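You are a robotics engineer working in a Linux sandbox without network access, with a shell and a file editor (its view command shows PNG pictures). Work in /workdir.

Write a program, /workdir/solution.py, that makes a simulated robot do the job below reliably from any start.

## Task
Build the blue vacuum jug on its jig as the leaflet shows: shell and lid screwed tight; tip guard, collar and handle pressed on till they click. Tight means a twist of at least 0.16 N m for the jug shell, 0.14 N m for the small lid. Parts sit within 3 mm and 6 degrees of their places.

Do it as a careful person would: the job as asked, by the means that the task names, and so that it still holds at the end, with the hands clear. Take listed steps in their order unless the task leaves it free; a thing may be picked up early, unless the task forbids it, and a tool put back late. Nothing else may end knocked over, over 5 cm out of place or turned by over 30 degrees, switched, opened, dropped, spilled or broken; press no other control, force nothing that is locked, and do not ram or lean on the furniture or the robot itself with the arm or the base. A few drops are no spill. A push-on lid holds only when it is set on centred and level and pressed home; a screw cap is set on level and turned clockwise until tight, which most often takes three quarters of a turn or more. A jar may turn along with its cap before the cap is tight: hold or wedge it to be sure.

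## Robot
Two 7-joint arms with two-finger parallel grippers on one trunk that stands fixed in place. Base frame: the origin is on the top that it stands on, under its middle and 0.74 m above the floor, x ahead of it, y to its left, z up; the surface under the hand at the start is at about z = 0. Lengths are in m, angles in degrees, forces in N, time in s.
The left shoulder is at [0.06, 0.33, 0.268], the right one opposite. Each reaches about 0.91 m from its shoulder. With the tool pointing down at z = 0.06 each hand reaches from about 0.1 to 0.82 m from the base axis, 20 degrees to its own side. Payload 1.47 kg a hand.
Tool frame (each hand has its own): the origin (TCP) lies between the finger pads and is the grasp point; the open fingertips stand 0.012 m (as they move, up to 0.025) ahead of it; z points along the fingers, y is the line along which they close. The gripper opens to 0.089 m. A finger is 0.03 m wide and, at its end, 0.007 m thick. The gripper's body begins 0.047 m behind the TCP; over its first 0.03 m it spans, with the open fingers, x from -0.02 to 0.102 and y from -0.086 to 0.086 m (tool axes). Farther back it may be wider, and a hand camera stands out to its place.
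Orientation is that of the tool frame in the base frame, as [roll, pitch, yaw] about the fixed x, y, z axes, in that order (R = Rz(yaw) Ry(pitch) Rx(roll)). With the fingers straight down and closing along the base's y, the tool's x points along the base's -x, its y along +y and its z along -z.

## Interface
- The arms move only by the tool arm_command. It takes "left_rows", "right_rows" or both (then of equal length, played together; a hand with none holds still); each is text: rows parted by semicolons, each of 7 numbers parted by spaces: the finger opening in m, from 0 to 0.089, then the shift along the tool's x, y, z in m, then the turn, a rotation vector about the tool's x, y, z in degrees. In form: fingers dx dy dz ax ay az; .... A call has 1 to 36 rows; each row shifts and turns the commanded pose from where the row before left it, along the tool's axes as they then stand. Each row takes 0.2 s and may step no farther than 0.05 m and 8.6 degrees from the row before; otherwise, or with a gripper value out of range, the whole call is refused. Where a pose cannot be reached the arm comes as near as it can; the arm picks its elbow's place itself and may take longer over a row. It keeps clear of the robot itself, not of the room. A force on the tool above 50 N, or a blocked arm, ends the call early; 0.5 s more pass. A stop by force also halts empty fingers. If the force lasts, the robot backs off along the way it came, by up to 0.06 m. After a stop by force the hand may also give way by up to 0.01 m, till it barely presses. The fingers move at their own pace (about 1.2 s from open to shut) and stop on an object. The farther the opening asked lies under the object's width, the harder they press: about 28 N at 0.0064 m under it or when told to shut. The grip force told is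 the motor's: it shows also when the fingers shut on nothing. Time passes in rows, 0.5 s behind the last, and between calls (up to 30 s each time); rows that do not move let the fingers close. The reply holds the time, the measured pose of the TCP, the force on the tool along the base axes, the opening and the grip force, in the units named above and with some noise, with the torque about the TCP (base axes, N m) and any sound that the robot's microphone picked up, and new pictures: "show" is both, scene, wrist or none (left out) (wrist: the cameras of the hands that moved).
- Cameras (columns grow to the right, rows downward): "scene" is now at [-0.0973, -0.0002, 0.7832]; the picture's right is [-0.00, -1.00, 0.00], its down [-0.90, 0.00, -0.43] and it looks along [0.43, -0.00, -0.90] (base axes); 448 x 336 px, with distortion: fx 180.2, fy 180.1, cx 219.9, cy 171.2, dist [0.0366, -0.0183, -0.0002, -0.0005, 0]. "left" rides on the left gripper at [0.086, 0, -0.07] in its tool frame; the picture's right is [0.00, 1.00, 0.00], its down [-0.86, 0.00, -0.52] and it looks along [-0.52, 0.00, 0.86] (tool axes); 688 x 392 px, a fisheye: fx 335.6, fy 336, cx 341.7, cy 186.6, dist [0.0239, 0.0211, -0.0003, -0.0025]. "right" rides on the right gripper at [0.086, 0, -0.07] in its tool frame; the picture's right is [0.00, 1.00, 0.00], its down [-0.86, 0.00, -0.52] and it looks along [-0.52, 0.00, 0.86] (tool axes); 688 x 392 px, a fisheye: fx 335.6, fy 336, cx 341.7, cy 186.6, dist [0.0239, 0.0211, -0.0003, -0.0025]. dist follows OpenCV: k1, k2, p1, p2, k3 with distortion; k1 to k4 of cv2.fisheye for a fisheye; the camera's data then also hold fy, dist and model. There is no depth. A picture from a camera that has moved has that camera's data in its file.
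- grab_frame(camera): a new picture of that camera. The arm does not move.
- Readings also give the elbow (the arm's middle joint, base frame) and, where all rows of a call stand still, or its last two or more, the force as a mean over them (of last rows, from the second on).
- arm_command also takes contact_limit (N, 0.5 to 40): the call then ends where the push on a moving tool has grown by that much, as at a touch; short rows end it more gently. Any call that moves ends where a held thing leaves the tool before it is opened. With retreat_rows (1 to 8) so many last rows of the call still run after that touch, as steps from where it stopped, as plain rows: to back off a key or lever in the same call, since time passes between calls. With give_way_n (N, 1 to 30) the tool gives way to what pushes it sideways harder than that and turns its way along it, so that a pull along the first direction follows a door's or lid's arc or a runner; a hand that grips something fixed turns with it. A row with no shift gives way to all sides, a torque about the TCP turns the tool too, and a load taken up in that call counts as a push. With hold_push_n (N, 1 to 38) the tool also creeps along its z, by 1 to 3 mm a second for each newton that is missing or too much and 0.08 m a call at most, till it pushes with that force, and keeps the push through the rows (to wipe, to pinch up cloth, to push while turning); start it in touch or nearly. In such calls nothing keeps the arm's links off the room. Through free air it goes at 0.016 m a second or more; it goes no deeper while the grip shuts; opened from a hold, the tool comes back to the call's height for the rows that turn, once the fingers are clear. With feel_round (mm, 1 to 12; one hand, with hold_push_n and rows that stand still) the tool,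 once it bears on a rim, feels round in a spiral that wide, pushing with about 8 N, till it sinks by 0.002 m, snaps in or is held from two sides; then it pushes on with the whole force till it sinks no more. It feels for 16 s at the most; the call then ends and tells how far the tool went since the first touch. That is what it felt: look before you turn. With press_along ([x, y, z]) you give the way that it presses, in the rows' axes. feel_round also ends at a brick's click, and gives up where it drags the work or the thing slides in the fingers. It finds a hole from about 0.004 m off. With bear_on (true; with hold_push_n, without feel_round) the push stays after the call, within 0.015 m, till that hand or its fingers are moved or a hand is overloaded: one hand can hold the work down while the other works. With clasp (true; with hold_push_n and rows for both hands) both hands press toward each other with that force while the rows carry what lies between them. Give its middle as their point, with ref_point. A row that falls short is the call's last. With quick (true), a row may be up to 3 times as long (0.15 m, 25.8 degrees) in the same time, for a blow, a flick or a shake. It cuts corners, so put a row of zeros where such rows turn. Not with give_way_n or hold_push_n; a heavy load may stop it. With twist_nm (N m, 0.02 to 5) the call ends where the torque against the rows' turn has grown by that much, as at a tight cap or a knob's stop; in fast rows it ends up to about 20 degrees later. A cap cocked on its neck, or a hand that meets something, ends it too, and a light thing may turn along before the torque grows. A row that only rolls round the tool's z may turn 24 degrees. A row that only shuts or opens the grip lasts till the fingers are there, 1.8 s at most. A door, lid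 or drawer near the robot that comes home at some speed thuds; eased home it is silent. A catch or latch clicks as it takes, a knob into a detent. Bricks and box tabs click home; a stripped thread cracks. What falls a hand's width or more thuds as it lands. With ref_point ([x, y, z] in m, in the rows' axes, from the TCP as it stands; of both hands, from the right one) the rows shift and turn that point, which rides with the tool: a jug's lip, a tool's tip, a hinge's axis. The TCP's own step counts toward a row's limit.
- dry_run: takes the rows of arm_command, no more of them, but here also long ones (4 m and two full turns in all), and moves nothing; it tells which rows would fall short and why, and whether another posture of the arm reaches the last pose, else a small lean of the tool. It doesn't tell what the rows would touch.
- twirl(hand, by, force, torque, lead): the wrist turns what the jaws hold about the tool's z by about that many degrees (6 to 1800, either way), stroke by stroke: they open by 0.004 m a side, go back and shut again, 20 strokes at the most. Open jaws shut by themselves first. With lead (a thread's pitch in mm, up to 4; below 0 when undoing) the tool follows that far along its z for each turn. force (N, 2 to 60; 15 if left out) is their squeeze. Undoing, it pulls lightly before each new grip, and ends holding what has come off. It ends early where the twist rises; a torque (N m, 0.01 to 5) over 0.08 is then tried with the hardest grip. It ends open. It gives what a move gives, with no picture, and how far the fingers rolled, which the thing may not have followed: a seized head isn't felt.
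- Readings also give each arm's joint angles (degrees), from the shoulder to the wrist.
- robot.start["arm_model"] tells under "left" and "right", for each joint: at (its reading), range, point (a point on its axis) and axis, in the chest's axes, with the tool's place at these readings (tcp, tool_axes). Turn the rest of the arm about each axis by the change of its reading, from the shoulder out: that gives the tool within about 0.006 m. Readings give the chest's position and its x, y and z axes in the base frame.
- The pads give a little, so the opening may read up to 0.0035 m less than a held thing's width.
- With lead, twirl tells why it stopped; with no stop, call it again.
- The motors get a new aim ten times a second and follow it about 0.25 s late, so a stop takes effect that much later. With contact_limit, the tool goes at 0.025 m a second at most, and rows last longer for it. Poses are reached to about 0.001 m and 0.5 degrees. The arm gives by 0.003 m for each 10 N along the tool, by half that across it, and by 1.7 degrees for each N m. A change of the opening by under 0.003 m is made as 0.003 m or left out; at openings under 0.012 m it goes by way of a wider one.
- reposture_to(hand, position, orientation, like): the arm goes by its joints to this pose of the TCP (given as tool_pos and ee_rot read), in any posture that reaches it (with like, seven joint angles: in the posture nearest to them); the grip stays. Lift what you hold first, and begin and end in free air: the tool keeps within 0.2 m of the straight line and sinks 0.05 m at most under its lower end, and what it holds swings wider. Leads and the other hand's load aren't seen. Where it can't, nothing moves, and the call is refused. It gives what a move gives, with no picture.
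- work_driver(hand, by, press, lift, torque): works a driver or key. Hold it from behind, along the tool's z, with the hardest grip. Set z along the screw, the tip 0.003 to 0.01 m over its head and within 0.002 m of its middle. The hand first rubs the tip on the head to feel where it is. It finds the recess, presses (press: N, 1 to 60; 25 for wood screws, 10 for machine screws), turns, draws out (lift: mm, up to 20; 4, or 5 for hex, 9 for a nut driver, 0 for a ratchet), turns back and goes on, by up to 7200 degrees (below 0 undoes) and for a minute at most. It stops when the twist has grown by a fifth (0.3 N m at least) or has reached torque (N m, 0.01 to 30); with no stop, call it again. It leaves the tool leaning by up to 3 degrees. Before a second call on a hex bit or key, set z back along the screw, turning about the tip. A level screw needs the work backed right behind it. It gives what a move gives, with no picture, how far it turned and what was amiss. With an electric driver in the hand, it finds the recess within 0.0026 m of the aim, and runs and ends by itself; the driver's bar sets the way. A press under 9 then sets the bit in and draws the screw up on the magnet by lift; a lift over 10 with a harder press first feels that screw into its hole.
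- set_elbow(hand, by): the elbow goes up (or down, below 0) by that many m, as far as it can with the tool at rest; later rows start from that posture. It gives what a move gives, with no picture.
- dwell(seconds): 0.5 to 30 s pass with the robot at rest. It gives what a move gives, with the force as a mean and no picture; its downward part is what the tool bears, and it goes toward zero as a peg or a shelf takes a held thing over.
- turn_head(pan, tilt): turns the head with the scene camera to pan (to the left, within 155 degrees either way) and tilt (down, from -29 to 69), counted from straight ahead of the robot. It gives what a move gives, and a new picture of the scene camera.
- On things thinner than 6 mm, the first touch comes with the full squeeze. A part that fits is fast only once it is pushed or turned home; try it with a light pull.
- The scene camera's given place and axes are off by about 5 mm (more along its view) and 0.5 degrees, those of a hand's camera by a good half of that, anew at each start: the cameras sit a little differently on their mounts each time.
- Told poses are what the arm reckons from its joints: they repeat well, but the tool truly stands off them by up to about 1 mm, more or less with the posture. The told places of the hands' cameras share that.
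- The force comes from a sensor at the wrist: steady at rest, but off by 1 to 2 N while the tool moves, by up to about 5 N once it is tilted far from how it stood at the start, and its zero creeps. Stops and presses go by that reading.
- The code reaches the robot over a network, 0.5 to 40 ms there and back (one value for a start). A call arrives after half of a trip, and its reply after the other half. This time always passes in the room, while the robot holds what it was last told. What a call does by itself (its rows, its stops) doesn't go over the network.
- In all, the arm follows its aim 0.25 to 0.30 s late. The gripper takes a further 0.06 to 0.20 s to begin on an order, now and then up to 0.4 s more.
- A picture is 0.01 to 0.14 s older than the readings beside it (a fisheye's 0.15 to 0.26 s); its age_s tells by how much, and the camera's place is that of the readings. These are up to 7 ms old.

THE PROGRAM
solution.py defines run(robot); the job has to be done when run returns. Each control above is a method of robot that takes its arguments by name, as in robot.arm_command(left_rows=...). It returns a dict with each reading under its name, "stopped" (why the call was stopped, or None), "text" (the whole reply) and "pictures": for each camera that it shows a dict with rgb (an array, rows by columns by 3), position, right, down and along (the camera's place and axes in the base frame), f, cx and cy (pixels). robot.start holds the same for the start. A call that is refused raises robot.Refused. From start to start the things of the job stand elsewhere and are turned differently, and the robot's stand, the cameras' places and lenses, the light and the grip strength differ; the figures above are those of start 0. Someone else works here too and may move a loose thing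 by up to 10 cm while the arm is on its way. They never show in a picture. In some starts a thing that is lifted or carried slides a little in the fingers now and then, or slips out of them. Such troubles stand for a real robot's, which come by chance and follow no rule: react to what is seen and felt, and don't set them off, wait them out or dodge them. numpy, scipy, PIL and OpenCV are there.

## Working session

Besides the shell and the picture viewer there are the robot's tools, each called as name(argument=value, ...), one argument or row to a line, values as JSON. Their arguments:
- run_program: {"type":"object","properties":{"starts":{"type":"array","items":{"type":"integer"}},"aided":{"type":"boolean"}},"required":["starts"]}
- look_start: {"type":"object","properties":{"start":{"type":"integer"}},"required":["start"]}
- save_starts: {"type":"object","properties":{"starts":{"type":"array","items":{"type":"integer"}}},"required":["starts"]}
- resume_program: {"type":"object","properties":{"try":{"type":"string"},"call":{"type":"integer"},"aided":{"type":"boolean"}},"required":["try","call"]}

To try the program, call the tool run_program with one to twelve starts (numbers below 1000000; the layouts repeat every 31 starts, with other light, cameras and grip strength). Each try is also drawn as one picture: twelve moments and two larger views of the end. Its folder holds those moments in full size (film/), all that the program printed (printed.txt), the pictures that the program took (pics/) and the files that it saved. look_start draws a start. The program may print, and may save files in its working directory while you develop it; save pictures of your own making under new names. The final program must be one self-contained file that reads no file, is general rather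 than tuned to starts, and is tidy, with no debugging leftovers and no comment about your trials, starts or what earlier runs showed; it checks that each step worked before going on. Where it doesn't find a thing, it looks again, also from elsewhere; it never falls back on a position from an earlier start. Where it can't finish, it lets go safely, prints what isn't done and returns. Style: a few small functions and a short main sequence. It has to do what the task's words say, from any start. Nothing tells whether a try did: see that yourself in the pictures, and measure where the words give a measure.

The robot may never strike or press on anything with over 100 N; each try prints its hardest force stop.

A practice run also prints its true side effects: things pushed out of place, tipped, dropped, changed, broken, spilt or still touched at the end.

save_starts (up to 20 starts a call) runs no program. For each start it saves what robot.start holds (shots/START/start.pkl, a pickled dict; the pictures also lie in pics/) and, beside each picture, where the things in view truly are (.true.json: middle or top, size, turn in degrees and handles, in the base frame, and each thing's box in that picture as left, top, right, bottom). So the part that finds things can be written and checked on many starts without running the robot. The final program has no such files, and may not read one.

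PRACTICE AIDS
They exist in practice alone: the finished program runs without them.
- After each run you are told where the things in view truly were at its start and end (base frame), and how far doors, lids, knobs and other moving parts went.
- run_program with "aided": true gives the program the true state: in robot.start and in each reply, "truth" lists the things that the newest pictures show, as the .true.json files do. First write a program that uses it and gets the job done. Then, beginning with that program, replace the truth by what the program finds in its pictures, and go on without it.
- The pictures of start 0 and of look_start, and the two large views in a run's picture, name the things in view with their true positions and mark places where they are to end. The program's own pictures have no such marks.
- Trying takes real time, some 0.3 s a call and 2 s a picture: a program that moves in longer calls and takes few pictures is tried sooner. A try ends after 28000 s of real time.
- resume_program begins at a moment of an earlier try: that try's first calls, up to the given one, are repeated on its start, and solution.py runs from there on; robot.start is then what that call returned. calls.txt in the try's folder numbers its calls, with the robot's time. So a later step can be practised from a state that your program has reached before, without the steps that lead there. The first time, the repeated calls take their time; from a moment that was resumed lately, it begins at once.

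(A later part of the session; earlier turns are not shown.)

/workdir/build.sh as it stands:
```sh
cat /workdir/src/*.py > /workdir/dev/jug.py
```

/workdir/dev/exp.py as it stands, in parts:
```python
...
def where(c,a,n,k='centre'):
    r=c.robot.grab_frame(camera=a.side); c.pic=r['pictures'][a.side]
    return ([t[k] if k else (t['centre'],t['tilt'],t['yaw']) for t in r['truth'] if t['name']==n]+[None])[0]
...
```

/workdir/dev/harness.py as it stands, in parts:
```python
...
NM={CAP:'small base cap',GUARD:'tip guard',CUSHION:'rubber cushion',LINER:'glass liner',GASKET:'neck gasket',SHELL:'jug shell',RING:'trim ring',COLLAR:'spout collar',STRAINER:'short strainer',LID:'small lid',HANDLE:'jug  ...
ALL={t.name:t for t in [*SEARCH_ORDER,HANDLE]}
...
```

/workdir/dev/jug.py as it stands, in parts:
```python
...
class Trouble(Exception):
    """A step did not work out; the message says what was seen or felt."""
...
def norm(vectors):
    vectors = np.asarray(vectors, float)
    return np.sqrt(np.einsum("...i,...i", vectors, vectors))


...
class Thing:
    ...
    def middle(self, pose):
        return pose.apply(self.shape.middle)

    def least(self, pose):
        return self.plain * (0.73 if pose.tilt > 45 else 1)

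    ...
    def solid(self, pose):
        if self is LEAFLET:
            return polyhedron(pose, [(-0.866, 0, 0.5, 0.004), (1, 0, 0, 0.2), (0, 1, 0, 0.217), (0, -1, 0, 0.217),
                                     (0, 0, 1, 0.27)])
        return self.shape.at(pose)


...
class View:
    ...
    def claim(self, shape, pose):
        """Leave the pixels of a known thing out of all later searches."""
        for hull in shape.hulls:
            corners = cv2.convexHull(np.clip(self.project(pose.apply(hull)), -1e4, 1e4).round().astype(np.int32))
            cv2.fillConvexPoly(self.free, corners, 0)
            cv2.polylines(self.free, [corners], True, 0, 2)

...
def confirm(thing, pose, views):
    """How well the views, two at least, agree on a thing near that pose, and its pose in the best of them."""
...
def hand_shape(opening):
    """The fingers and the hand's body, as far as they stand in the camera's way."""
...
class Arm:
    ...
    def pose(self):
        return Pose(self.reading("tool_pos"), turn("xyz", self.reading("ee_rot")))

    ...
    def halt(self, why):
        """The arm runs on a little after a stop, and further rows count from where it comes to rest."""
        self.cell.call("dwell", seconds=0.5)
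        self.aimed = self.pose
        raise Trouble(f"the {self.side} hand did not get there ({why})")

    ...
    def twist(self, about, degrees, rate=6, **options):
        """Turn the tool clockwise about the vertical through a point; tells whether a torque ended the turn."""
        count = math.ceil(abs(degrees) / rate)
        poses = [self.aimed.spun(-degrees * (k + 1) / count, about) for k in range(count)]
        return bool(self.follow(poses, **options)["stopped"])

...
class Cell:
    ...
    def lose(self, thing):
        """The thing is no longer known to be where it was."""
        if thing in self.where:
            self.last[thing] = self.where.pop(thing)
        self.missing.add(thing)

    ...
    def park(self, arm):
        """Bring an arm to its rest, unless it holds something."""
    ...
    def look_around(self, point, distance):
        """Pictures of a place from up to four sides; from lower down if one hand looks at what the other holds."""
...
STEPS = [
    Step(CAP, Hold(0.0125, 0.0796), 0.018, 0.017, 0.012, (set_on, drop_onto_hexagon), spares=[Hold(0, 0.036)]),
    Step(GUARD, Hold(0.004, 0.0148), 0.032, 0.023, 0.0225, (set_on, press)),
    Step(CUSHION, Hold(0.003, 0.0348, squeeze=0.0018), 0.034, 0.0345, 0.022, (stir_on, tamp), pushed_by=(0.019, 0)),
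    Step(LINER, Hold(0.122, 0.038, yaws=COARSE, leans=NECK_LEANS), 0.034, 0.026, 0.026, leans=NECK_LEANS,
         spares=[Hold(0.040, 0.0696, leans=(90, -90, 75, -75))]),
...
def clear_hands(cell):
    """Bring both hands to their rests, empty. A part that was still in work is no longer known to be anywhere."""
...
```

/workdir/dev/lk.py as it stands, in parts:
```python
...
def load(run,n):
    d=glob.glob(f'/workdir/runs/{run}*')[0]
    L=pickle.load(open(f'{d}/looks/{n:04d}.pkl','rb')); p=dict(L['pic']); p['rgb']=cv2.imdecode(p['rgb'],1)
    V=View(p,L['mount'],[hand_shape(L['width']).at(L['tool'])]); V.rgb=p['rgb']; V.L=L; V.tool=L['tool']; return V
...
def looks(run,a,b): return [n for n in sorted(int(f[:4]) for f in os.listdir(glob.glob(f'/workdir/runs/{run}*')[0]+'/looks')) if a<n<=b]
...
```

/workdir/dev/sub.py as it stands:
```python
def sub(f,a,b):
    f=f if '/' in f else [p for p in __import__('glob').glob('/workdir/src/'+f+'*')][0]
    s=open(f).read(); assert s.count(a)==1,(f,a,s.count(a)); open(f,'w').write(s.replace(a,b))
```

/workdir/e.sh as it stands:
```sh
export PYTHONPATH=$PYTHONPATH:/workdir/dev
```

```bash
cd /workdir; cat src/1_geometry.py src/2_parts.py
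```

```text
import contextlib
import itertools
import math
import warnings
from dataclasses import dataclass, field, replace
from functools import cached_property

import cv2
import numpy as np
from scipy.interpolate import PchipInterpolator
from scipy.sparse.csgraph import dijkstra
from scipy.spatial.transform import Rotation

warnings.filterwarnings("ignore", "Gimbal lock")

MM = 0.001
UP = np.array([0.0, 0.0, 1.0])
OPEN = 0.089
BENCH = np.array([(-0.04, 0.68), (-0.72, 0.84)])


class Trouble(Exception):
    """A step did not work out; the message says what was seen or felt."""


# ---------------------------------------------------------------- geometry

def turn(axis, degrees):
    return Rotation.from_euler(axis, degrees, degrees=True).as_matrix()


def tool_down(yaw, lean=0.0):
    """Fingers down, camera toward `yaw`; with `lean` the fingers point away from the camera's side."""
    return turn("z", yaw) @ turn("y", lean) @ np.diag([1.0, -1.0, -1.0])


def heading(vector):
    return math.degrees(math.atan2(vector[1], vector[0]))


def wrap(degrees):
    return (degrees + 180.0) % 360.0 - 180.0


def norm(vectors):
    vectors = np.asarray(vectors, float)
    return np.sqrt(np.einsum("...i,...i", vectors, vectors))


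@dataclass
class Pose:
    p: np.ndarray = (0, 0, 0)
    R: np.ndarray = field(default_factory=lambda: np.eye(3))

    def __post_init__(self):
        self.p = np.array(self.p, float)

    def __matmul__(self, other):
        return Pose(self.p + self.R @ other.p, self.R @ other.R)

    def inverse(self):
        return Pose(-self.R.T @ self.p, self.R.T)

    def apply(self, points):
        return np.asarray(points) @ self.R.T + self.p

    def shifted(self, by):
        return Pose(self.p + by, self.R)

    def backed(self, by):
        return self.shifted(-by * self.R[:, 2])

    def spun(self, degrees, about):
        """Turned about the vertical through the point `about`."""
        spin = turn("z", degrees)
        return Pose(about + spin @ (self.p - about), spin @ self.R)

    @property
    def yaw(self):
        return heading(self.R[:, 0])

    @property
    def angle(self):
        return math.degrees(Rotation.from_matrix(self.R).magnitude())

    @property
    def tilt(self):
        return math.degrees(math.acos(np.clip(self.R[2, 2], -1, 1)))


def cylinder(pose, radius, low, high):
    """Distance function of a cylinder along the z axis of `pose`."""
    def distance(points):
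        local = (points - pose.p) @ pose.R
        side = np.hypot(local[..., 0], local[..., 1]) - radius
        end = np.maximum(low - local[..., 2], local[..., 2] - high)
        return np.where((side > 0) & (end > 0), np.hypot(side, end), np.maximum(side, end))
    return distance


def polyhedron(pose, faces):
    """Distance function of the solid behind faces given as (normal x, y, z, offset)."""
    faces = np.array(faces, float)
    return lambda points: ((points - pose.p) @ pose.R @ faces[:, :3].T - faces[:, 3]).max(-1)


def nudged(pose, by):
    """The pose shifted (m) and turned (degrees) about its own origin, along and about the outer axes."""
    return Pose(pose.p + by[:3], Rotation.from_rotvec(by[3:], degrees=True).as_matrix() @ pose.R)


def circle(radius, height, count):
    angles = np.arange(count) * 2 * math.pi / count
    return np.column_stack([radius * np.cos(angles), radius * np.sin(angles), np.full(count, height)])


def globe(count):
    """Directions spread evenly over the sphere."""
    heights, angles = np.linspace(-1, 1, 2 * count + 1)[1::2], 2.4 * np.arange(count)
    return np.column_stack([np.sqrt(1 - heights ** 2) * trig(angles) for trig in (np.cos, np.sin)] + [heights])


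class Shape:
    """A body turned from a section of (radius, height) corners, with blocks added, and the edges that it shows:
    round rims (radius, height), lines through points, and the outline of a flat bar along a `spine`. All are in mm."""

    CELL, MARGIN, SIDES = 0.25 * MM, 0.09, globe(200)
    BAR = np.array([[4.25], [7.55]]) * MM

    def __init__(self, section=(), rims=(), blocks=(), lines=(), spine=()):
        self.section = np.array(section, float).reshape(-1, 2) * MM
        self.blocks = np.array(blocks, float).reshape(-1, 3, 2) * MM
        self.marks, self.spine = self.dotted(lines), self.dotted([spine])
        self.marks += [(p * MM, np.cross(UP, p) / r) for r, z in rims for p in circle(r, z, int(12 + 2 * r))]
        self.hulls = [np.array(list(itertools.product(*block))) for block in self.blocks]
        self.hulls += [np.array([p for p, _ in self.marks])] if self.marks else []
        self.radius = max([*self.section[:, 0], *norm(np.vstack(self.hulls)[:, :2])])
        self.height = np.vstack(self.hulls)[:, 2].max()
        self.middle = self.height / 2 * UP
        if len(self.section):
            self.hulls.append(np.vstack([circle(r, z, 24) for r, z in self.section]))
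            cells = np.round((self.section + [0, self.MARGIN]) / self.CELL).astype(np.int32)
            solid = cv2.fillPoly(np.zeros((cells.max(0) + int(self.MARGIN / self.CELL))[::-1], np.uint8), [cells], 1)
            outer, inner = (cv2.distanceTransform(m, cv2.DIST_L2, cv2.DIST_MASK_PRECISE) for m in (1 - solid, solid))
            self.table = (outer - inner) * self.CELL

    @staticmethod
    def steps(a, b):
        count = int(np.clip(norm(b - a) / 0.0025, 1, 30))
        return (np.arange(count) + 0.5) / count

    def dotted(self, lines):
        strokes = [(np.array(a) * MM, np.array(b) * MM) for line in lines for a, b in zip(line, line[1:])]
        return [(a + t * (b - a), (b - a) / norm(b - a)) for a, b in strokes for t in self.steps(a, b)]

    def distance(self, points):
        """Signed distance of points given in the body's own frame."""
        least = np.full(points.shape[:-1], np.inf)
        if len(self.section):
            cell = np.stack([points[..., 2] + self.MARGIN, norm(points[..., :2])], -1) / self.CELL
            inside = np.clip(cell + 0.5, 0, np.array(self.table.shape) - 1).astype(int)
            least = self.table[inside[..., 0], inside[..., 1]] + np.maximum(0, norm(cell - inside) - 1) * self.CELL
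        for block in self.blocks:
            beyond = np.maximum(block[:, 0] - points, points - block[:, 1])
            least = np.minimum(least, norm(np.maximum(beyond, 0)) + np.minimum(beyond.max(-1), 0))
        return least

    def at(self, pose):
        return lambda points: self.distance((points - pose.p) @ pose.R)

    def edges(self, eye):
        """Points and directions of the edges and of the outline as seen from `eye` (own frame)."""
        found = list(self.marks)
        for point, along in self.spine:
            axes = self.BAR * [np.cross(along, [0, 1, 0]), [0, 1, 0]]
            out = np.cbrt(axes @ np.cross(along, eye - point))
            found += [(point + sign * out @ axes / (out ** 4).sum() ** 0.25, along) for sign in (-1, 1)]
        for (r, z), side in zip(self.section, np.roll(self.section, -1, 0) - self.section):
            for t in self.steps(0, side) if side[1] > 0.3 * norm(side) and r > 0 else []:
                radius, height = r + t * side[0], z + t * side[1]
                cosine = (radius + side[0] / side[1] * (eye[2] - height)) / max(norm(eye[:2]), 1e-6)
                for sign in (-1, 1) if abs(cosine) < 1 else ():
                    angle = math.atan2(eye[1], eye[0]) + sign * math.acos(cosine)
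                    out = np.array([math.cos(angle), math.sin(angle), 0])
                    found.append((radius * out + height * UP, (side[0] * out + side[1] * UP) / norm(side)))
        return np.array(found).transpose(1, 0, 2)

    @cached_property
    def aspects(self):
        """For each of the SIDES, some of the edge points seen from it (about the middle) with their directions,
        and how many such points there are in all."""
        picks, counts = [], []
        for side in self.SIDES:
            eye = self.middle + 0.25 * side
            points, directions = self.edges(eye)
            shown = np.flatnonzero(~hidden(points, eye, [self.distance]))
            pick = shown[np.linspace(0, len(shown) - 1, 48).astype(int)]
            picks.append([points[pick] - self.middle, directions[pick]])
            counts.append(len(shown))
        return np.float32(picks), np.array(counts)

    def depth(self, turns):
        """How far the body reaches down from its middle, for each of the orientations."""
        return -(turns[..., 2, :] @ (np.vstack(self.hulls) - self.middle).T).min(-1)


def hidden(points, eye, solids):
    """Which points have one of the solids between them and the eye."""
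    blocked, lengths = np.zeros(len(points), bool), norm(eye - points)
    for solid in solids:
        rays, along = np.arange(len(points)), np.full(len(points), 1.2 * MM)
        while len(rays):
            gaps = solid(points[rays] + (eye - points[rays]) * (along / lengths[rays])[:, None])
            blocked[rays[gaps < -0.5 * MM]] = True
            along = along + np.maximum(gaps, 0.3 * MM + 0.02 * along)
            going = ~blocked[rays] & (along < lengths[rays] - 0.02)
            rays, along = rays[going], along[going]
    return blocked


# ---------------------------------------------------------------- the things on the bench

def smooth(*corners):
    """A rounded run of a section through the given (radius, height) corners."""
    radii, heights = np.array(corners, float).T
    steps = np.linspace(heights[0], heights[-1], int((heights[-1] - heights[0]) / 2))
    return list(zip(PchipInterpolator(heights, radii)(steps), steps))


def tube(inner, outer, height):
    section = [(inner, 0), (outer, 0), (outer, height), (inner, height)]
    return Shape(section, rims=section[1:])


def oblong(x0, x1, half, z):
    return [(x1, -half, z), (x0, -half, z), (x0, half, z), (x1, half, z), (x1, -half, z)]


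def lying(height, tilt):
    return Pose([0, 0, height * MM], turn("y", tilt))


@dataclass(eq=False)
class Thing:
    """What a thing looks like. A tint is the log colour from above less the bench's, as brightness, blue and green;
    `sheen` widens it. `tumbled` lists other ways to rest than upright, each with its tint. `plain` is the least share
    of its edges that a picture of it shows, and `likely` the likeness that ends a hunt for it."""
    name: str
    shape: Shape
    tint: tuple
    sheen: float = 1.0
    tumbled: tuple = ()
    headings: range = range(1)
    plain: float = 0.55
    likely: float = 0.34
    reversible: bool = False

    @property
    def span(self):
        """How high it may stand, any way up."""
        return max(self.shape.height, min(2 * self.shape.radius, 0.09))

    def middle(self, pose):
        return pose.apply(self.shape.middle)

    def least(self, pose):
        return self.plain * (0.73 if pose.tilt > 45 else 1)

    def settled(self, pose):
        """The plainest pose that looks like the given one: level and on the bench where it nearly is."""
        middle = self.middle(pose)
        if len(self.headings) == 1:
            axis = pose.R[:, 2] * (-1 if self.reversible and pose.tilt > 90 else 1)
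            pose = Pose(R=turn("z", heading(axis)) @ turn("y", math.degrees(math.acos(axis[2]))))
        R = turn("z", pose.yaw) if pose.tilt < 3 else pose.R
        if middle[2] < self.shape.depth(R) + 2.5 * MM:
            middle[2] = self.shape.depth(R)
        return Pose(middle - R @ self.shape.middle, R)

    def solid(self, pose):
        if self is LEAFLET:
            return polyhedron(pose, [(-0.866, 0, 0.5, 0.004), (1, 0, 0, 0.2), (0, 1, 0, 0.217), (0, -1, 0, 0.217),
                                     (0, 0, 1, 0.27)])
        return self.shape.at(pose)


ANY_WAY, NEARLY = range(0, 360, 5), range(-9, 10, 3)
LEAFLET = Thing("leaflet", Shape(
    lines=[[(153, -210, 265), (0, -210, 0), (0, 210, 0), (153, 210, 265)]]), (0.3, 0.2, 0.03), sheen=2,
    headings=range(-12, 13, 4))
JIG = Thing("jig", Shape(
    blocks=[[(-60, 60), (-60, 60), (0, 12)], [(-12, 12), (-82, 82), (0, 3)]],
    lines=[oblong(-60, 60, 60, 12)] + [[(y, x, z) for x, y, z in oblong(s * 82.3, s * 62, 12, 3)[:4]]
                                       for s in (-1, 1)]),
    (0.62, 0.39, 0.02), headings=range(-40, 41, 5))
CUP = Thing("cup", Shape(
    [(7, 0), (40.7, 0), (40.7, 33), (36.5, 33), (36.5, 12), (7, 12)],
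    rims=[(40.7, 0), (40.7, 33), (36.5, 33)]), (-0.57, 0.44, 0), sheen=2, plain=0.5)
STAND = Thing("handle stand", Shape(
    blocks=[[(-37, 37), (-20, 20), (0, 4)], [(9.5, 23.4), (-7.8, 7.8), (0, 103)], [(-34, -18), (-9, 9), (0, 14)]],
    lines=[oblong(-36.8, 36.8, 20, 4)] + [[(x, y, 10), (x, y, 103)] for x in (9.5, 23.4) for y in (-7.8, 7.8)]),
    (-0.38, 0.36, -0.01), sheen=1.5, headings=ANY_WAY)
CAP = Thing("base cap", Shape(
    [(0, 0), (18, 0), (18, 7), (38, 7), (38, 0), (44, 0), (44, 12), (39.5, 12), (39.5, 20), (37.2, 20), (37.2, 10),
     (0, 10)], rims=[(44, 12), (39.5, 20.1), (37.2, 20.1), (37.2, 10.3), (42, 0), (38, 0), (18, 0), (13, 0)]),
    (0.29, 0.47, -0.05))
GUARD = Thing("tip guard", tube(4.8, 7.45, 11.1), (-0.36, -0.39, -0.28), sheen=3, plain=0.3, reversible=True)
CUSHION = Thing("cushion", tube(7.9, 18.1, 11.7), (-0.49, 0.35, -0.01), reversible=True)
LINER = Thing("liner", Shape(
    [(0, 0), (3.5, 0), (3.5, 8), *smooth((24, 8), (29, 14), (34, 23), (34.8, 30), (34.8, 68), (31.8, 86), (26.2, 100),
                                         (19.2, 111)), (19.2, 135.8), (15.3, 135.8), (15.3, 100), (0, 100)],
    rims=[(19.2, 135.8), (15.3, 135.8)]),
    (-0.45, 0.54, -0.11), sheen=1.5, likely=0.18,
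    tumbled=((lying(35.5, 92), (0.12, 0.41, -0.04)), (lying(26.5, 75.2), (0.12, 0.41, -0.04))))
GASKET = Thing("gasket", Shape(
    [(19.2, 0), (22.2, 0), (22.2, 11), (14.6, 11), (14.6, 8.5), (19.2, 8.5)],
    rims=[(19.2, 0), (22.2, 0), (22.2, 11), (14.6, 11)]), (0.07, 0.22, 0))
SHELL = Thing("shell", Shape(
    [(42, 0), *smooth((44, 0), (44.2, 30), (43.4, 60), (41.2, 85), (36.8, 104), (30.3, 120.7)),
     (25.2, 120.7), (25.2, 136.4), (22.5, 136.4), (22.5, 117), (33, 104), (40, 60)],
    rims=[(44, 0), (41.8, 0), (30.3, 120.7), (25.2, 136.4), (22.5, 136.4)]),
    (-0.31, 0.77, 0.02), sheen=2, likely=0.2, tumbled=((lying(47.7, 93.6), (0.52, 0.69, 0.04)),))
RING = Thing("trim ring", Shape(
    [(26.3, 0), (31, 0), (31, 4.3), (26.3, 4.3)], rims=[(26.3, 4.3), (31, 4.3)]),
    (0.14, 0.07, -0.01), reversible=True)
COLLAR = Thing("collar", Shape(
    [(26, 0), (30.6, 0), (29.7, 8), (29.7, 35), (22.5, 35), (22.5, 14), (15.5, 14), (15.5, 11), (26, 11)],
    rims=[(30.6, 0.2), (29.7, 35), (22.5, 35), (26, 0)],
    blocks=[[(-44, -28), (-7.8, 7.8), (12, 25)], [(20, 38), (-7, 7), (27, 36)]],
    lines=[[(25.4, -15.5, 35), (43.9, 0, 35.6), (25.4, 15.5, 35)], oblong(-44, -30, 7.9, 25.1)[:4],
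           oblong(-40.7, -32.5, 4.1, 25.1)]), (-0.14, 0.38, -0.05), headings=ANY_WAY)
HANDLE = Thing("handle", Shape(
    blocks=[[(-10, 27), (-6.5, 6.5), (105.8, 114)], [(-26, -19.5), (-6.5, 6.5), (16, 97)],
            [(-19.5, -10), (-6.5, 6.5), (97, 106.5)], [(17, 24.1), (-3.6, 3.6), (95, 106)]],
    lines=[oblong(-26.3, -19.3, 6.9, 16), [(27.3, y, z) for z, y, _ in oblong(106, 114.1, 6.9, 0)],
           oblong(16.8, 24.3, 3.8, 94.7), *([(x, y, 94.7), (x, y, 105)] for x in (16.8, 24.3) for y in (-3.8, 3.8))],
    spine=[(26.7, 0, 110), *(circle(22, 0, 24)[6:13, [0, 2, 1]] + [-1, 0, 88]), (-23, 0, 16)]),
    (-0.38, 0.36, -0.01), headings=ANY_WAY, plain=0.7, likely=0.3)
STRAINER = Thing("strainer", Shape(
    [(0, 0), (13, 0), (14, 40), (21.2, 40), (21.2, 42), (12.5, 42), (12, 2), (0, 2)],
    rims=[(13, 0), (21.2, 42), (12.5, 42)]), (-0.3, -0.4, 0.17), sheen=4)
LID = Thing("lid", Shape(
    [(0, 0), (21, 0), (21, 13), (30.1, 13), (30.1, 25), (0, 25)], rims=[(30.1, 14.5), (30.1, 25.1), (20, 0)],
    blocks=[[(-44, 3), (-7, 7), (25, 27)], [(-44, -30), (-7, 7), (27, 31)]],
    lines=[[(-40, -7, 31.3), (3.7, -7, 27), (3.7, 7, 27), (-40, 7, 31.3)], [(-44.3, -3, 31.3), (-44.3, 3, 31.3)]]),
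    (0.67, 0.57, 0.02), headings=ANY_WAY)
IN_CUP, ON_STAND = Pose(4.5 * MM * UP), Pose([-3.8 * MM, 0, 0])
PEG = np.array([20.4 * MM, 0, 0])
```

```bash
cd /workdir; . ./e.sh; cat > dev/t53.py <<'E'
"""false alarms of a review of neighbours in look_around views"""
from st import *
import harness
from harness import NM
out=[]
for d in sorted(sum([glob.glob(f'/workdir/runs/{r}_*') for r in sys.argv[1:]],[])):
    run=d.split('/')[-1]
    ns=looks(run,0,9999); groups=[]; prev=-99
    for n in ns:
        L=pickle.load(open(f'{d}/looks/{n:04d}.pkl','rb'))
        if L['by']!='look_around' or not L['built'] and n<110: continue
        if n-prev>40: groups.append([])
        if len(groups[-1])<4: groups[-1].append(n)
        prev=n
    for g in groups:
        Vs=[load(run,n) for n in g]; L=Vs[0].L; W={ALL[k]:v for k,v in L['where'].items()}
        for V in Vs: V.blinds+=[t.solid(p) for t,p in W.items()]; V.claim(hand_shape(V.L['width']),V.tool)
        T={}
        for V in Vs: T.update(V.L['truth'])
        row=[]
        for t,p in W.items():
            if t not in NM or t.name in L['built']: continue
            s,_=confirm(t,p,Vs)
            if s==0: continue
            tr=T.get(NM[t]); off=norm((np.array(tr['centre'])-t.middle(p))[:2])*1000 if tr else -1
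            r=s/t.least(p); out.append((r,off,t.name,run,g[0]))
out.sort()
print(len(out))
for o in out:
    if o[0]<0.95 or (o[1]>9 and o[2] not in('shell','liner')): print('%.2f %.0f'%o[:2],*o[2:])
E
cd dev; python t53.py 084 082 077 2>&1 | tail -40
```

```text
68
0.23 34 shell 084_start347 273
0.85 2 handle 084_start351 404
0.91 1 handle 084_start344 358
```

```bash
cd /workdir; . ./e.sh; cat > /tmp/ed.py <<'E'
from sub import sub
sub('6','TIGHT = 0.32','TIGHT = 0.36')
sub('6','arm.twist(seat.p, 2, hold_push_n=5)','arm.twist(seat.p, 1, hold_push_n=5)')
sub('3','''    """How well the views, two at least, agree on a thing near that pose, and its pose in the best of them."""''',
'''    """How well the views agree on a thing near that pose (nan unless two cover it), and its pose in the best one."""''')
sub('3','''        return 0, pose
    return np.nansum''','''        return math.nan, pose
    return np.nansum''')
sub('4','''        self.aimed = self.pose
        raise Trouble(f"the {self.side} hand did not get there''','''        self.aimed, self.cell.stopped_at = self.pose, self.pose.p
        raise Trouble(f"the {self.side} hand did not get there''')
sub('5','''        self.heard = ""
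        centres''','''        self.heard, self.stopped_at = "", None
        centres''')
sub('5','''    def overview(self, spot, views):''','''    def park_both(self):
        for arm in sorted(self.arms, key=lambda arm: arm.pose.p[2]):
            self.park(arm)

    def overview(self, spot, views):''')
sub('5','''        for arm in self.arms:
            self.park(arm)
        if not self.missing''','''        self.park_both()
        if not self.missing''')
sub('5','''        for arm in self.arms:
            self.park(arm)
        if not found''','''        self.park_both()
        if not found''')
sub('5','''    def scan(self, thing''','''    def review(self, parts):
        """Where a hand was stopped, something may have been moved into its way: see which parts are still in place."""
        if self.stopped_at is not None:
            place, self.stopped_at = self.stopped_at * [1, 1, 0], None
            views = self.look_around(place, 0.25)
            self.park_both()
            for part in [part for part in parts if part in self.where and views]:
                if confirm(part, self.where[part], views)[0] < 0.55 * part.least(self.where[part]):
                    self.lose(part)

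    def scan(self, thing''')
sub('6','''            raise
    return "snap"''','''            raise
        arm.cell.stopped_at = None
    return "snap"''')
sub('7','''        raise Trouble("the fingers met something beside it")''','''        arm.halt("it met something beside the part")''')
sub('7','''    for arm in sorted(cell.arms, key=lambda arm: arm.pose.p[2]):
        cell.park(arm)
''','''    cell.park_both()
''')
sub('7','''            clear_hands(cell)
            for each in''','''            clear_hands(cell)
            cell.review([each.part for each in STEPS if each.part not in cell.built])
            for each in''')
E
cd dev; python /tmp/ed.py; cd ..; sh build.sh; awk 'length>120' dev/jug.py; cat dev/inject.py dev/w_inj.py
```

```text
"""full build in which parts are let go on purpose, to try the recovery"""
import sys; sys.path.insert(0,'/workdir/dev')
import harness
from harness import *
import jug
PLAN={}; RNG=[None]; LIMIT[0]=40
def drop(arm,moving):
    c=arm.cell; rng=RNG[0]; part=arm.load.part; ph=PLAN.pop(part)
    room=arm.room(arm.joints[None],c.solids())[0]; k=moving*float(room>0.035)
    v=k*turn('z',rng.uniform(0,360))@[rng.uniform(.003,.009),0,0.004]; w=k*rng.uniform(-4.5,4.5,3)
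    poses=[nudged(arm.aimed,np.append(v*i,w*i)) for i in range(1,5)]
    steps=[a.inverse()@b for a,b in zip([arm.aimed,*poses],poses)]; op=min(OPEN,arm.load.hold.width+0.016)
    rows=[(arm.opening if i<1 else op,*s.p,*Rotation.from_matrix(s.R).as_rotvec(degrees=True)) for i,s in enumerate(steps)]
    harness.call(c,'arm_command',**{arm.side+'_rows':'; '.join(' '.join(f'{x:.6f}' for x in r) for r in rows)})
    harness.call(c,'dwell',seconds=2); arm.aimed=arm.pose; arm.opening=op
    log('DROP',part.name,ph,arm.load_pose.p.round(3),round(room,3))
    raise Trouble(f'injected {ph}')
_lift=jug.lift
def lift(c,arm):
    _lift(c,arm)
    if PLAN.get(arm.load.part)=='lift': drop(arm,1)
jug.lift=lift
_bo=jug.bring_over
def bo(c,arm,step):
    r=_bo(c,arm,step)
    if PLAN.get(step.part) in('hover','travel'): drop(arm,0)
    return r
jug.bring_over=bo
def call(c,name,**kw):
    r=harness.call(c,name,**kw)
    if name=='reposture_to':
        arm=c.arms[kw['hand']=='right']
        if arm.load and PLAN.get(arm.load.part)=='travel' and not r['stopped'] and (arm.load_pose.p[2]>0.1 or RNG[0].random()<.4): arm.aimed=arm.pose; drop(arm,1)
    return r
Cell.call=call
_inst=jug.install; BENCH_MODE=[False]
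def install(c,step):
    if not BENCH_MODE[0]:
        try: TROUBLES.clear(); return _inst(c,step)
        except (Trouble,SystemError) as e: log('FAILED',step.part.name,e); print('FAILED',step.part.name); raise Trouble('dev')
jug.install=install
def setup(robot,parts,phases):
    rng=RNG[0]=np.random.default_rng(int(robot.start['pictures']['scene']['rgb'].astype(int).sum()))
    for p in parts: PLAN[ALL[p]]=phases[rng.integers(len(phases))]
def go(robot,parts,phases,state=None):
    setup(robot,parts,phases); log('PLAN',{k.name:v for k,v in PLAN.items()})
    harness.resume(robot,state) if state else harness.go(robot)
import sys; sys.path.insert(0,'/workdir/dev')
import numpy as np, inject
def run(robot):
    rng=np.random.default_rng(int(robot.start['pictures']['left']['rgb'].astype(int).sum()))
    names=['base cap','tip guard','cushion','liner','gasket','shell','trim ring','collar','handle','strainer','lid']
    inject.go(robot,list(rng.choice(names,3,replace=False)),['lift','travel','hover','travel'])
```

run_program(
  starts=[356,357,358,359,360,361,362,363,364,365,366,367],
  aided=true,
)

```text
start 356: the program ran to its end; ended at 1807 s after 1169 calls; force stops 1, the hardest at 50 N; side effects: none; picture: runs/085_start356/film.png
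truly, at the start (base frame, m): small base cap middle [0.219, 0.322, 0.01], turned -1.0 degrees; rubber cushion middle [0.29, 0.221, 0.006], turned -66.0 degrees; glass liner middle [0.04, 0.176, 0.068], turned -148.0 degrees; neck gasket middle [0.485, 0.433, 0.006], turned -70.0 degrees; trim ring middle [0.426, -0.266, 0.002], turned -31.0 degrees; short strainer middle [0.142, -0.136, 0.021], turned -102.0 degrees; tip guard middle [0.102, 0.099, 0.006], turned -83.0 degrees; jug shell middle [0.362, 0.12, 0.043], turned 150.0 degrees; spout collar middle [0.299, -0.071, 0.018], turned 76.0 degrees; jug handle middle [0.365, -0.201, 0.064], turned 90.0 degrees; small lid middle [0.397, -0.371, 0.016], turned -5.0 degrees; leaflet middle [0.534, 0.06, 0.133], turned -90.0 degrees
truly, at the end (base frame, m): small base cap middle [0.23, 0.06, 0.022], turned 25.0 degrees; trim ring middle [0.23, 0.059, 0.146], turned 26.0 degrees; jug shell middle [0.23, 0.06, 0.092], turned -85.0 degrees; spout collar middle [0.23, 0.061, 0.167], turned -91.0 degrees; jug handle middle [0.231, 0.118, 0.132], turned -91.0 degrees; small lid middle [0.23, 0.067, 0.188], turned -91.0 degrees
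moving the shell to a free place
collar: the left hand did not get there (stopped (left hand): the held thing left the tool; the commanded pose is now the measured one)
drawing the collar into the open
drawing the collar into the open
moving the collar to a free place
moving the collar to a free place
collar: the left hand did not get there (stopped in row 1 (left hand): the held thing left the tool; the commanded pose is now the measured one)
moving the collar to a free place
moving the collar to a free place
lid: the right hand did not get there (stopped (right hand): the held thing left the tool; the commanded pose is now the measured one)
moving the lid to a free place
the jug is built

start 357: the program ran to its end; ended at 1044 s after 660 calls; force stops 0; side effects: none; picture: runs/085_start357/film.png
truly, at the start (base frame, m): small base cap middle [0.123, 0.197, 0.01], turned -125.0 degrees; rubber cushion middle [0.544, 0.259, 0.006], turned 118.0 degrees; glass liner middle [0.45, 0.437, 0.068], turned -162.0 degrees; neck gasket middle [0.22, 0.474, 0.006], turned 101.0 degrees; trim ring middle [0.334, -0.128, 0.002], turned 5.0 degrees; short strainer middle [0.1, -0.029, 0.021], turned 119.0 degrees; tip guard middle [0.325, 0.311, 0.006], turned -3.0 degrees; jug shell middle [0.412, 0.122, 0.042], turned -31.0 degrees; spout collar middle [0.245, -0.308, 0.018], turned -81.0 degrees; jug handle middle [0.415, -0.251, 0.064], turned 90.0 degrees; small lid middle [0.453, -0.368, 0.016], turned 89.0 degrees; leaflet middle [0.561, -0.024, 0.133], turned -91.0 degrees
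truly, at the end (base frame, m): small base cap middle [0.28, 0.01, 0.022], turned -155.0 degrees; glass liner middle [0.281, 0.01, 0.094], turned 105.0 degrees; neck gasket middle [0.28, 0.01, 0.159], turned 8.0 degrees; trim ring middle [0.28, 0.01, 0.146], turned 27.0 degrees; short strainer middle [0.28, 0.01, 0.15], turned 150.0 degrees; jug shell middle [0.28, 0.01, 0.092], turned -132.0 degrees; spout collar middle [0.28, 0.011, 0.167], turned -91.0 degrees; jug handle middle [0.281, 0.068, 0.132], turned -91.0 degrees; small lid middle [0.28, 0.017, 0.188], turned -91.0 degrees
moving the shell to a free place
moving the base cap to a free place
shell: the right hand did not get there (stopped (right hand): the held thing left the tool; the commanded pose is now the measured one)
the jug is built

start 358: the program ran to its end; ended at 995 s after 650 calls; force stops 0; side effects: none; picture: runs/085_start358/film.png
truly, at the start (base frame, m): small base cap middle [0.066, 0.193, 0.01], turned 128.0 degrees; rubber cushion middle [0.195, 0.381, 0.006], turned 57.0 degrees; glass liner middle [0.355, 0.657, 0.068], turned 49.0 degrees; neck gasket middle [0.539, 0.454, 0.006], turned 103.0 degrees; trim ring middle [0.381, 0.04, 0.002], turned -54.0 degrees; short strainer middle [0.421, 0.175, 0.021], turned 97.0 degrees; tip guard middle [0.311, 0.318, 0.006], turned 145.0 degrees; jug shell middle [0.458, 0.315, 0.042], turned 7.0 degrees; spout collar middle [0.491, -0.188, 0.018], turned -26.0 degrees; jug handle middle [0.415, -0.101, 0.064], turned 90.0 degrees; small lid middle [0.322, -0.119, 0.016], turned 10.0 degrees; leaflet middle [0.584, 0.16, 0.133], turned -90.0 degrees
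truly, at the end (base frame, m): small base cap middle [0.28, 0.16, 0.022], turned 146.0 degrees; trim ring middle [0.28, 0.16, 0.146], turned -55.0 degrees; jug shell middle [0.28, 0.16, 0.092], turned -145.0 degrees; spout collar middle [0.28, 0.161, 0.167], turned -91.0 degrees; jug handle middle [0.281, 0.218, 0.132], turned -91.0 degrees; small lid middle [0.28, 0.167, 0.188], turned -91.0 degrees; leaflet middle [0.584, 0.16, 0.133], turned -90.0 degrees
moving the cushion to a free place
moving the shell to a free place
moving the base cap to a free place
the jug is built

start 359: the program ran to its end; ended at 1188 s after 760 calls; force stops 0; side effects: none; picture: runs/085_start359/film.png
truly, at the start (base frame, m): small base cap middle [0.086, 0.114, 0.01], turned -66.0 degrees; rubber cushion middle [0.416, 0.105, 0.006], turned -23.0 degrees; glass liner middle [0.405, 0.38, 0.072], turned -90.0 degrees; neck gasket middle [0.324, 0.45, 0.006], turned -154.0 degrees; trim ring middle [0.408, -0.242, 0.002], turned -106.0 degrees; short strainer middle [0.354, 0.109, 0.021], turned -173.0 degrees; tip guard middle [0.199, 0.191, 0.006], turned 65.0 degrees; jug shell middle [0.399, 0.247, 0.043], turned -2.0 degrees; spout collar middle [0.324, -0.05, 0.018], turned -115.0 degrees; jug handle middle [0.415, -0.151, 0.064], turned 90.0 degrees; small lid middle [0.268, -0.27, 0.016], turned 128.0 degrees; leaflet middle [0.569, 0.12, 0.133], turned -90.0 degrees
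truly, at the end (base frame, m): small base cap middle [0.28, 0.11, 0.022], turned 26.0 degrees; trim ring middle [0.28, 0.109, 0.146], turned -108.0 degrees; jug shell middle [0.28, 0.11, 0.092], turned -129.0 degrees; spout collar middle [0.28, 0.111, 0.167], turned -96.0 degrees; jug handle middle [0.286, 0.168, 0.132], turned -96.0 degrees; small lid middle [0.28, 0.117, 0.188], turned -91.0 degrees; leaflet middle [0.569, 0.12, 0.133], turned -90.0 degrees
moving the shell to a free place
moving the strainer to a free place
moving the lid to a free place
moving the base cap to a free place
base cap: the right hand did not get there (stopped (right hand): the held thing left the tool; the commanded pose is now the measured one)
the tip guard is fast, though the picture does not show it quite in its place
strainer: the fingers stand at 33.5 mm, not at 41.0
the jug is built

start 360: the program ran to its end; ended at 954 s after 617 calls; force stops 0; side effects: none; picture: runs/085_start360/film.png
truly, at the start (base frame, m): small base cap middle [0.252, 0.073, 0.01], turned 5.0 degrees; rubber cushion middle [0.486, 0.224, 0.006], turned 19.0 degrees; glass liner middle [0.141, 0.181, 0.068], turned 121.0 degrees; neck gasket middle [0.41, 0.267, 0.006], turned 7.0 degrees; trim ring middle [0.132, 0.011, 0.002], turned -1.0 degrees; short strainer middle [0.156, -0.098, 0.021], turned 61.0 degrees; tip guard middle [0.377, -0.036, 0.006], turned -102.0 degrees; jug shell middle [0.403, 0.095, 0.042], turned 67.0 degrees; spout collar middle [0.395, -0.224, 0.018], turned -126.0 degrees; jug handle middle [0.415, -0.351, 0.064], turned 90.0 degrees; small lid middle [0.224, -0.289, 0.016], turned 11.0 degrees; leaflet middle [0.584, -0.09,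 0.133], turned -90.0 degrees
truly, at the end (base frame, m): small base cap middle [0.28, -0.09, 0.022], turned -35.0 degrees; trim ring middle [0.28, -0.09, 0.146], turned -31.0 degrees; jug shell middle [0.28, -0.09, 0.092], turned 97.0 degrees; spout collar middle [0.28, -0.089, 0.167], turned -89.0 degrees; jug handle middle [0.279, -0.032, 0.132], turned -89.0 degrees; small lid middle [0.28, -0.083, 0.188], turned -90.0 degrees
moving the shell to a free place
liner: it is not where it was
the jug is built

start 361: the program ran to its end; ended at 860 s after 560 calls; force stops 0; side effects: none; picture: runs/085_start361/film.png
truly, at the start (base frame, m): small base cap middle [0.419, 0.516, 0.01], turned 102.0 degrees; rubber cushion middle [0.285, 0.578, 0.006], turned 25.0 degrees; glass liner middle [0.314, 0.457, 0.068], turned -5.0 degrees; neck gasket middle [0.222, 0.343, 0.006], turned 35.0 degrees; trim ring middle [0.297, -0.217, 0.002], turned -27.0 degrees; short strainer middle [0.408, 0.122, 0.021], turned -108.0 degrees; tip guard middle [0.225, 0.225, 0.006], turned 103.0 degrees; jug shell middle [0.381, 0.294, 0.042], turned 66.0 degrees; spout collar middle [0.406, 0.021, 0.018], turned 128.0 degrees; jug handle middle [0.415, -0.151, 0.064], turned 90.0 degrees; small lid middle [0.43, -0.271, 0.016], turned 55.0 degrees; leaflet middle [0.584, 0.11, 0.133], turned -90.0 degrees
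truly, at the end (base frame, m): small base cap middle [0.28, 0.11, 0.022], turned 25.0 degrees; glass liner middle [0.28, 0.109, 0.094], turned -72.0 degrees; trim ring middle [0.28, 0.11, 0.146], turned 4.0 degrees; short strainer middle [0.279, 0.11, 0.15], turned -107.0 degrees; jug shell middle [0.28, 0.11, 0.092], turned -138.0 degrees; spout collar middle [0.28, 0.111, 0.167], turned -91.0 degrees; jug handle middle [0.281, 0.168, 0.132], turned -91.0 degrees; small lid middle [0.28, 0.117, 0.188], turned -91.0 degrees; leaflet middle [0.584, 0.11, 0.133], turned -90.0 degrees
moving the shell to a free place
the jug is built

start 362: the program ran to its end; ended at 922 s after 613 calls; force stops 0; side effects: none; picture: runs/085_start362/film.png
truly, at the start (base frame, m): small base cap middle [0.252, 0.292, 0.01], turned 51.0 degrees; rubber cushion middle [0.431, 0.109, 0.006], turned -125.0 degrees; glass liner middle [0.405, 0.38, 0.072], turned -90.0 degrees; neck gasket middle [0.239, 0.398, 0.006], turned 20.0 degrees; trim ring middle [0.091, -0.187, 0.002], turned -130.0 degrees; short strainer middle [0.255, -0.007, 0.021], turned -92.0 degrees; tip guard middle [0.35, 0.249, 0.006], turned -159.0 degrees; jug shell middle [0.439, 0.576, 0.043], turned 76.0 degrees; spout collar middle [0.372, -0.27, 0.018], turned -164.0 degrees; jug handle middle [0.415, -0.151, 0.064], turned 90.0 degrees; small lid middle [0.14, 0.106, 0.016], turned -95.0 degrees; leaflet middle [0.584, 0.11, 0.133], turned -90.0 degrees
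truly, at the end (base frame, m): small base cap middle [0.28, 0.11, 0.022], turned 25.0 degrees; trim ring middle [0.28, 0.11, 0.146], turned -129.0 degrees; jug shell middle [0.28, 0.11, 0.092], turned -60.0 degrees; spout collar middle [0.28, 0.111, 0.167], turned -90.0 degrees; jug handle middle [0.28, 0.168, 0.132], turned -90.0 degrees; small lid middle [0.28, 0.117, 0.188], turned -93.0 degrees; leaflet middle [0.584, 0.11, 0.133], turned -90.0 degrees
moving the shell to a free place
moving the trim ring to a free place
the jug is built

start 363: the program ran to its end; ended at 904 s after 608 calls; force stops 0; side effects: none; picture: runs/085_start363/film.png
truly, at the start (base frame, m): small base cap middle [0.383, 0.045, 0.01], turned 6.0 degrees; rubber cushion middle [0.33, -0.203, 0.006], turned 36.0 degrees; glass liner middle [0.31, 0.341, 0.068], turned -23.0 degrees; neck gasket middle [0.512, 0.184, 0.006], turned 98.0 degrees; trim ring middle [0.135, 0.009, 0.002], turned -107.0 degrees; short strainer middle [0.443, -0.252, 0.021], turned 108.0 degrees; tip guard middle [0.456, 0.118, 0.006], turned 20.0 degrees; jug shell middle [0.142, 0.142, 0.043], turned -162.0 degrees; spout collar middle [0.217, -0.258, 0.018], turned 26.0 degrees; jug handle middle [0.415, -0.351, 0.064], turned 90.0 degrees; small lid middle [0.343, -0.41, 0.016], turned -162.0 degrees; leaflet middle [0.584, -0.09, 0.133], turned -90.0 degrees
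truly, at the end (base frame, m): small base cap middle [0.28, -0.09, 0.022], turned -35.0 degrees; glass liner middle [0.28, -0.091, 0.094], turned -88.0 degrees; neck gasket middle [0.28, -0.09, 0.159], turned 71.0 degrees; trim ring middle [0.28, -0.09, 0.146], turned -107.0 degrees; short strainer middle [0.28, -0.091, 0.15], turned 105.0 degrees; jug shell middle [0.28, -0.09, 0.092], turned 36.0 degrees; spout collar middle [0.28, -0.089, 0.167], turned -92.0 degrees; jug handle middle [0.282, -0.032, 0.132], turned -92.0 degrees; small lid middle [0.28, -0.083, 0.188], turned -91.0 degrees
moving the shell to a free place
moving the shell to a free place
the jug is built

start 364: the program ran to its end; ended at 958 s after 646 calls; force stops 0; side effects: none; picture: runs/085_start364/film.png
truly, at the start (base frame, m): small base cap middle [0.205, 0.259, 0.01], turned -157.0 degrees; rubber cushion middle [0.399, 0.476, 0.006], turned -155.0 degrees; glass liner middle [0.405, 0.38, 0.072], turned -90.0 degrees; neck gasket middle [0.4, 0.212, 0.006], turned 100.0 degrees; trim ring middle [0.214, -0.008, 0.002], turned 166.0 degrees; short strainer middle [0.142, -0.093, 0.021], turned 91.0 degrees; tip guard middle [0.338, 0.263, 0.006], turned 40.0 degrees; jug shell middle [0.439, 0.069, 0.042], turned 37.0 degrees; spout collar middle [0.349, -0.287, 0.018], turned 152.0 degrees; jug handle middle [0.415, -0.151, 0.064], turned 90.0 degrees; small lid middle [0.175, -0.233, 0.016], turned -56.0 degrees; leaflet middle [0.584, 0.11, 0.133], turned -90.0 degrees
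truly, at the end (base frame, m): small base cap middle [0.28, 0.11, 0.022], turned -155.0 degrees; trim ring middle [0.28, 0.109, 0.146], turned -134.0 degrees; jug shell middle [0.28, 0.11, 0.092], turned -151.0 degrees; spout collar middle [0.28, 0.111, 0.167], turned -91.0 degrees; jug handle middle [0.281, 0.168, 0.132], turned -91.0 degrees; small lid middle [0.28, 0.117, 0.188], turned -92.0 degrees; leaflet middle [0.584, 0.11, 0.133], turned -90.0 degrees
moving the shell to a free place
moving the shell to a free place
lid: the fingers stand at 51.9 mm, not at 59.0
the jug is built

start 365: the program ran to its end; ended at 963 s after 638 calls; force stops 0; side effects: none; picture: runs/085_start365/film.png
truly, at the start (base frame, m): small base cap middle [0.125, 0.197, 0.01], turned -49.0 degrees; rubber cushion middle [0.265, 0.346, 0.006], turned -64.0 degrees; glass liner middle [0.486, 0.422, 0.068], turned 45.0 degrees; neck gasket middle [0.239, 0.496, 0.006], turned -129.0 degrees; trim ring middle [0.549, -0.272, 0.002], turned 138.0 degrees; short strainer middle [0.313, -0.181, 0.021], turned -88.0 degrees; tip guard middle [0.164, 0.004, 0.006], turned 144.0 degrees; jug shell middle [0.333, 0.141, 0.043], turned -123.0 degrees; spout collar middle [0.415, 0.005, 0.018], turned -81.0 degrees; jug handle middle [0.415, -0.251, 0.064], turned 90.0 degrees; small lid middle [0.34, -0.334, 0.016], turned -117.0 degrees; leaflet middle [0.574, 0.058, 0.133], turned -92.0 degrees
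truly, at the end (base frame, m): small base cap middle [0.28, 0.01, 0.022], turned -95.0 degrees; trim ring middle [0.28, 0.01, 0.146], turned -164.0 degrees; short strainer middle [0.279, 0.01, 0.15], turned -89.0 degrees; jug shell middle [0.28, 0.01, 0.092], turned 99.0 degrees; spout collar middle [0.28, 0.011, 0.167], turned -89.0 degrees; jug handle middle [0.279, 0.068, 0.132], turned -89.0 degrees; small lid middle [0.28, 0.017, 0.188], turned -91.0 degrees
moving the cushion to a free place
moving the shell to a free place
moving the base cap to a free place
the jug is built

start 366: the program ran to its end; ended at 895 s after 608 calls; force stops 0; side effects: none; picture: runs/085_start366/film.png
truly, at the start (base frame, m): small base cap middle [0.14, 0.008, 0.01], turned 47.0 degrees; rubber cushion middle [0.33, 0.249, 0.006], turned 158.0 degrees; glass liner middle [0.141, 0.165, 0.068], turned -117.0 degrees; neck gasket middle [0.526, 0.219, 0.006], turned 48.0 degrees; trim ring middle [0.14, -0.15, 0.002], turned -24.0 degrees; short strainer middle [0.185, -0.371, 0.021], turned -133.0 degrees; tip guard middle [0.409, -0.033, 0.006], turned -110.0 degrees; jug shell middle [0.308, 0.055, 0.043], turned -139.0 degrees; spout collar middle [0.34, -0.214, 0.018], turned 24.0 degrees; jug handle middle [0.415, -0.351, 0.064], turned 90.0 degrees; small lid middle [0.415, -0.484, 0.016], turned -143.0 degrees; leaflet middle [0.584, -0.09, 0.133], turned -90.0 degrees
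truly, at the end (base frame, m): small base cap middle [0.28, -0.09, 0.022], turned 26.0 degrees; glass liner middle [0.28, -0.089, 0.094], turned -91.0 degrees; neck gasket middle [0.28, -0.09, 0.159], turned -10.0 degrees; trim ring middle [0.28, -0.09, 0.146], turned -24.0 degrees; jug shell middle [0.28, -0.09, 0.092], turned 73.0 degrees; spout collar middle [0.28, -0.089, 0.167], turned -89.0 degrees; jug handle middle [0.279, -0.032, 0.132], turned -89.0 degrees; small lid middle [0.28, -0.083, 0.188], turned -89.0 degrees
moving the shell to a free place
moving the strainer to a free place
the jug is built

start 367: the program ran to its end; ended at 896 s after 594 calls; force stops 0; side effects: none; picture: runs/085_start367/film.png
truly, at the start (base frame, m): small base cap middle [0.095, 0.125, 0.01], turned -117.0 degrees; rubber cushion middle [0.176, 0.354, 0.006], turned -30.0 degrees; glass liner middle [0.405, 0.28, 0.072], turned -90.0 degrees; neck gasket middle [0.28, 0.372, 0.006], turned -160.0 degrees; trim ring middle [0.125, -0.051, 0.002], turned -100.0 degrees; short strainer middle [0.137, -0.207, 0.021], turned -161.0 degrees; tip guard middle [0.421, 0.127, 0.006], turned 21.0 degrees; jug shell middle [0.332, 0.153, 0.068], turned -115.0 degrees; spout collar middle [0.416, -0.13, 0.018], turned -127.0 degrees; jug handle middle [0.415, -0.251, 0.064], turned 90.0 degrees; small lid middle [0.235, -0.145, 0.016], turned 105.0 degrees; leaflet middle [0.584, 0.035, 0.133], turned -90.0 degrees
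truly, at the end (base frame, m): small base cap middle [0.28, 0.01, 0.022], turned -155.0 degrees; trim ring middle [0.28, 0.01, 0.146], turned -162.0 degrees; jug shell middle [0.28, 0.01, 0.092], turned 90.0 degrees; spout collar middle [0.28, 0.011, 0.167], turned -90.0 degrees; jug handle middle [0.28, 0.068, 0.132], turned -90.0 degrees; small lid middle [0.28, 0.017, 0.188], turned -90.0 degrees
moving the cushion to a free place
moving the strainer to a free place
the jug is built
```

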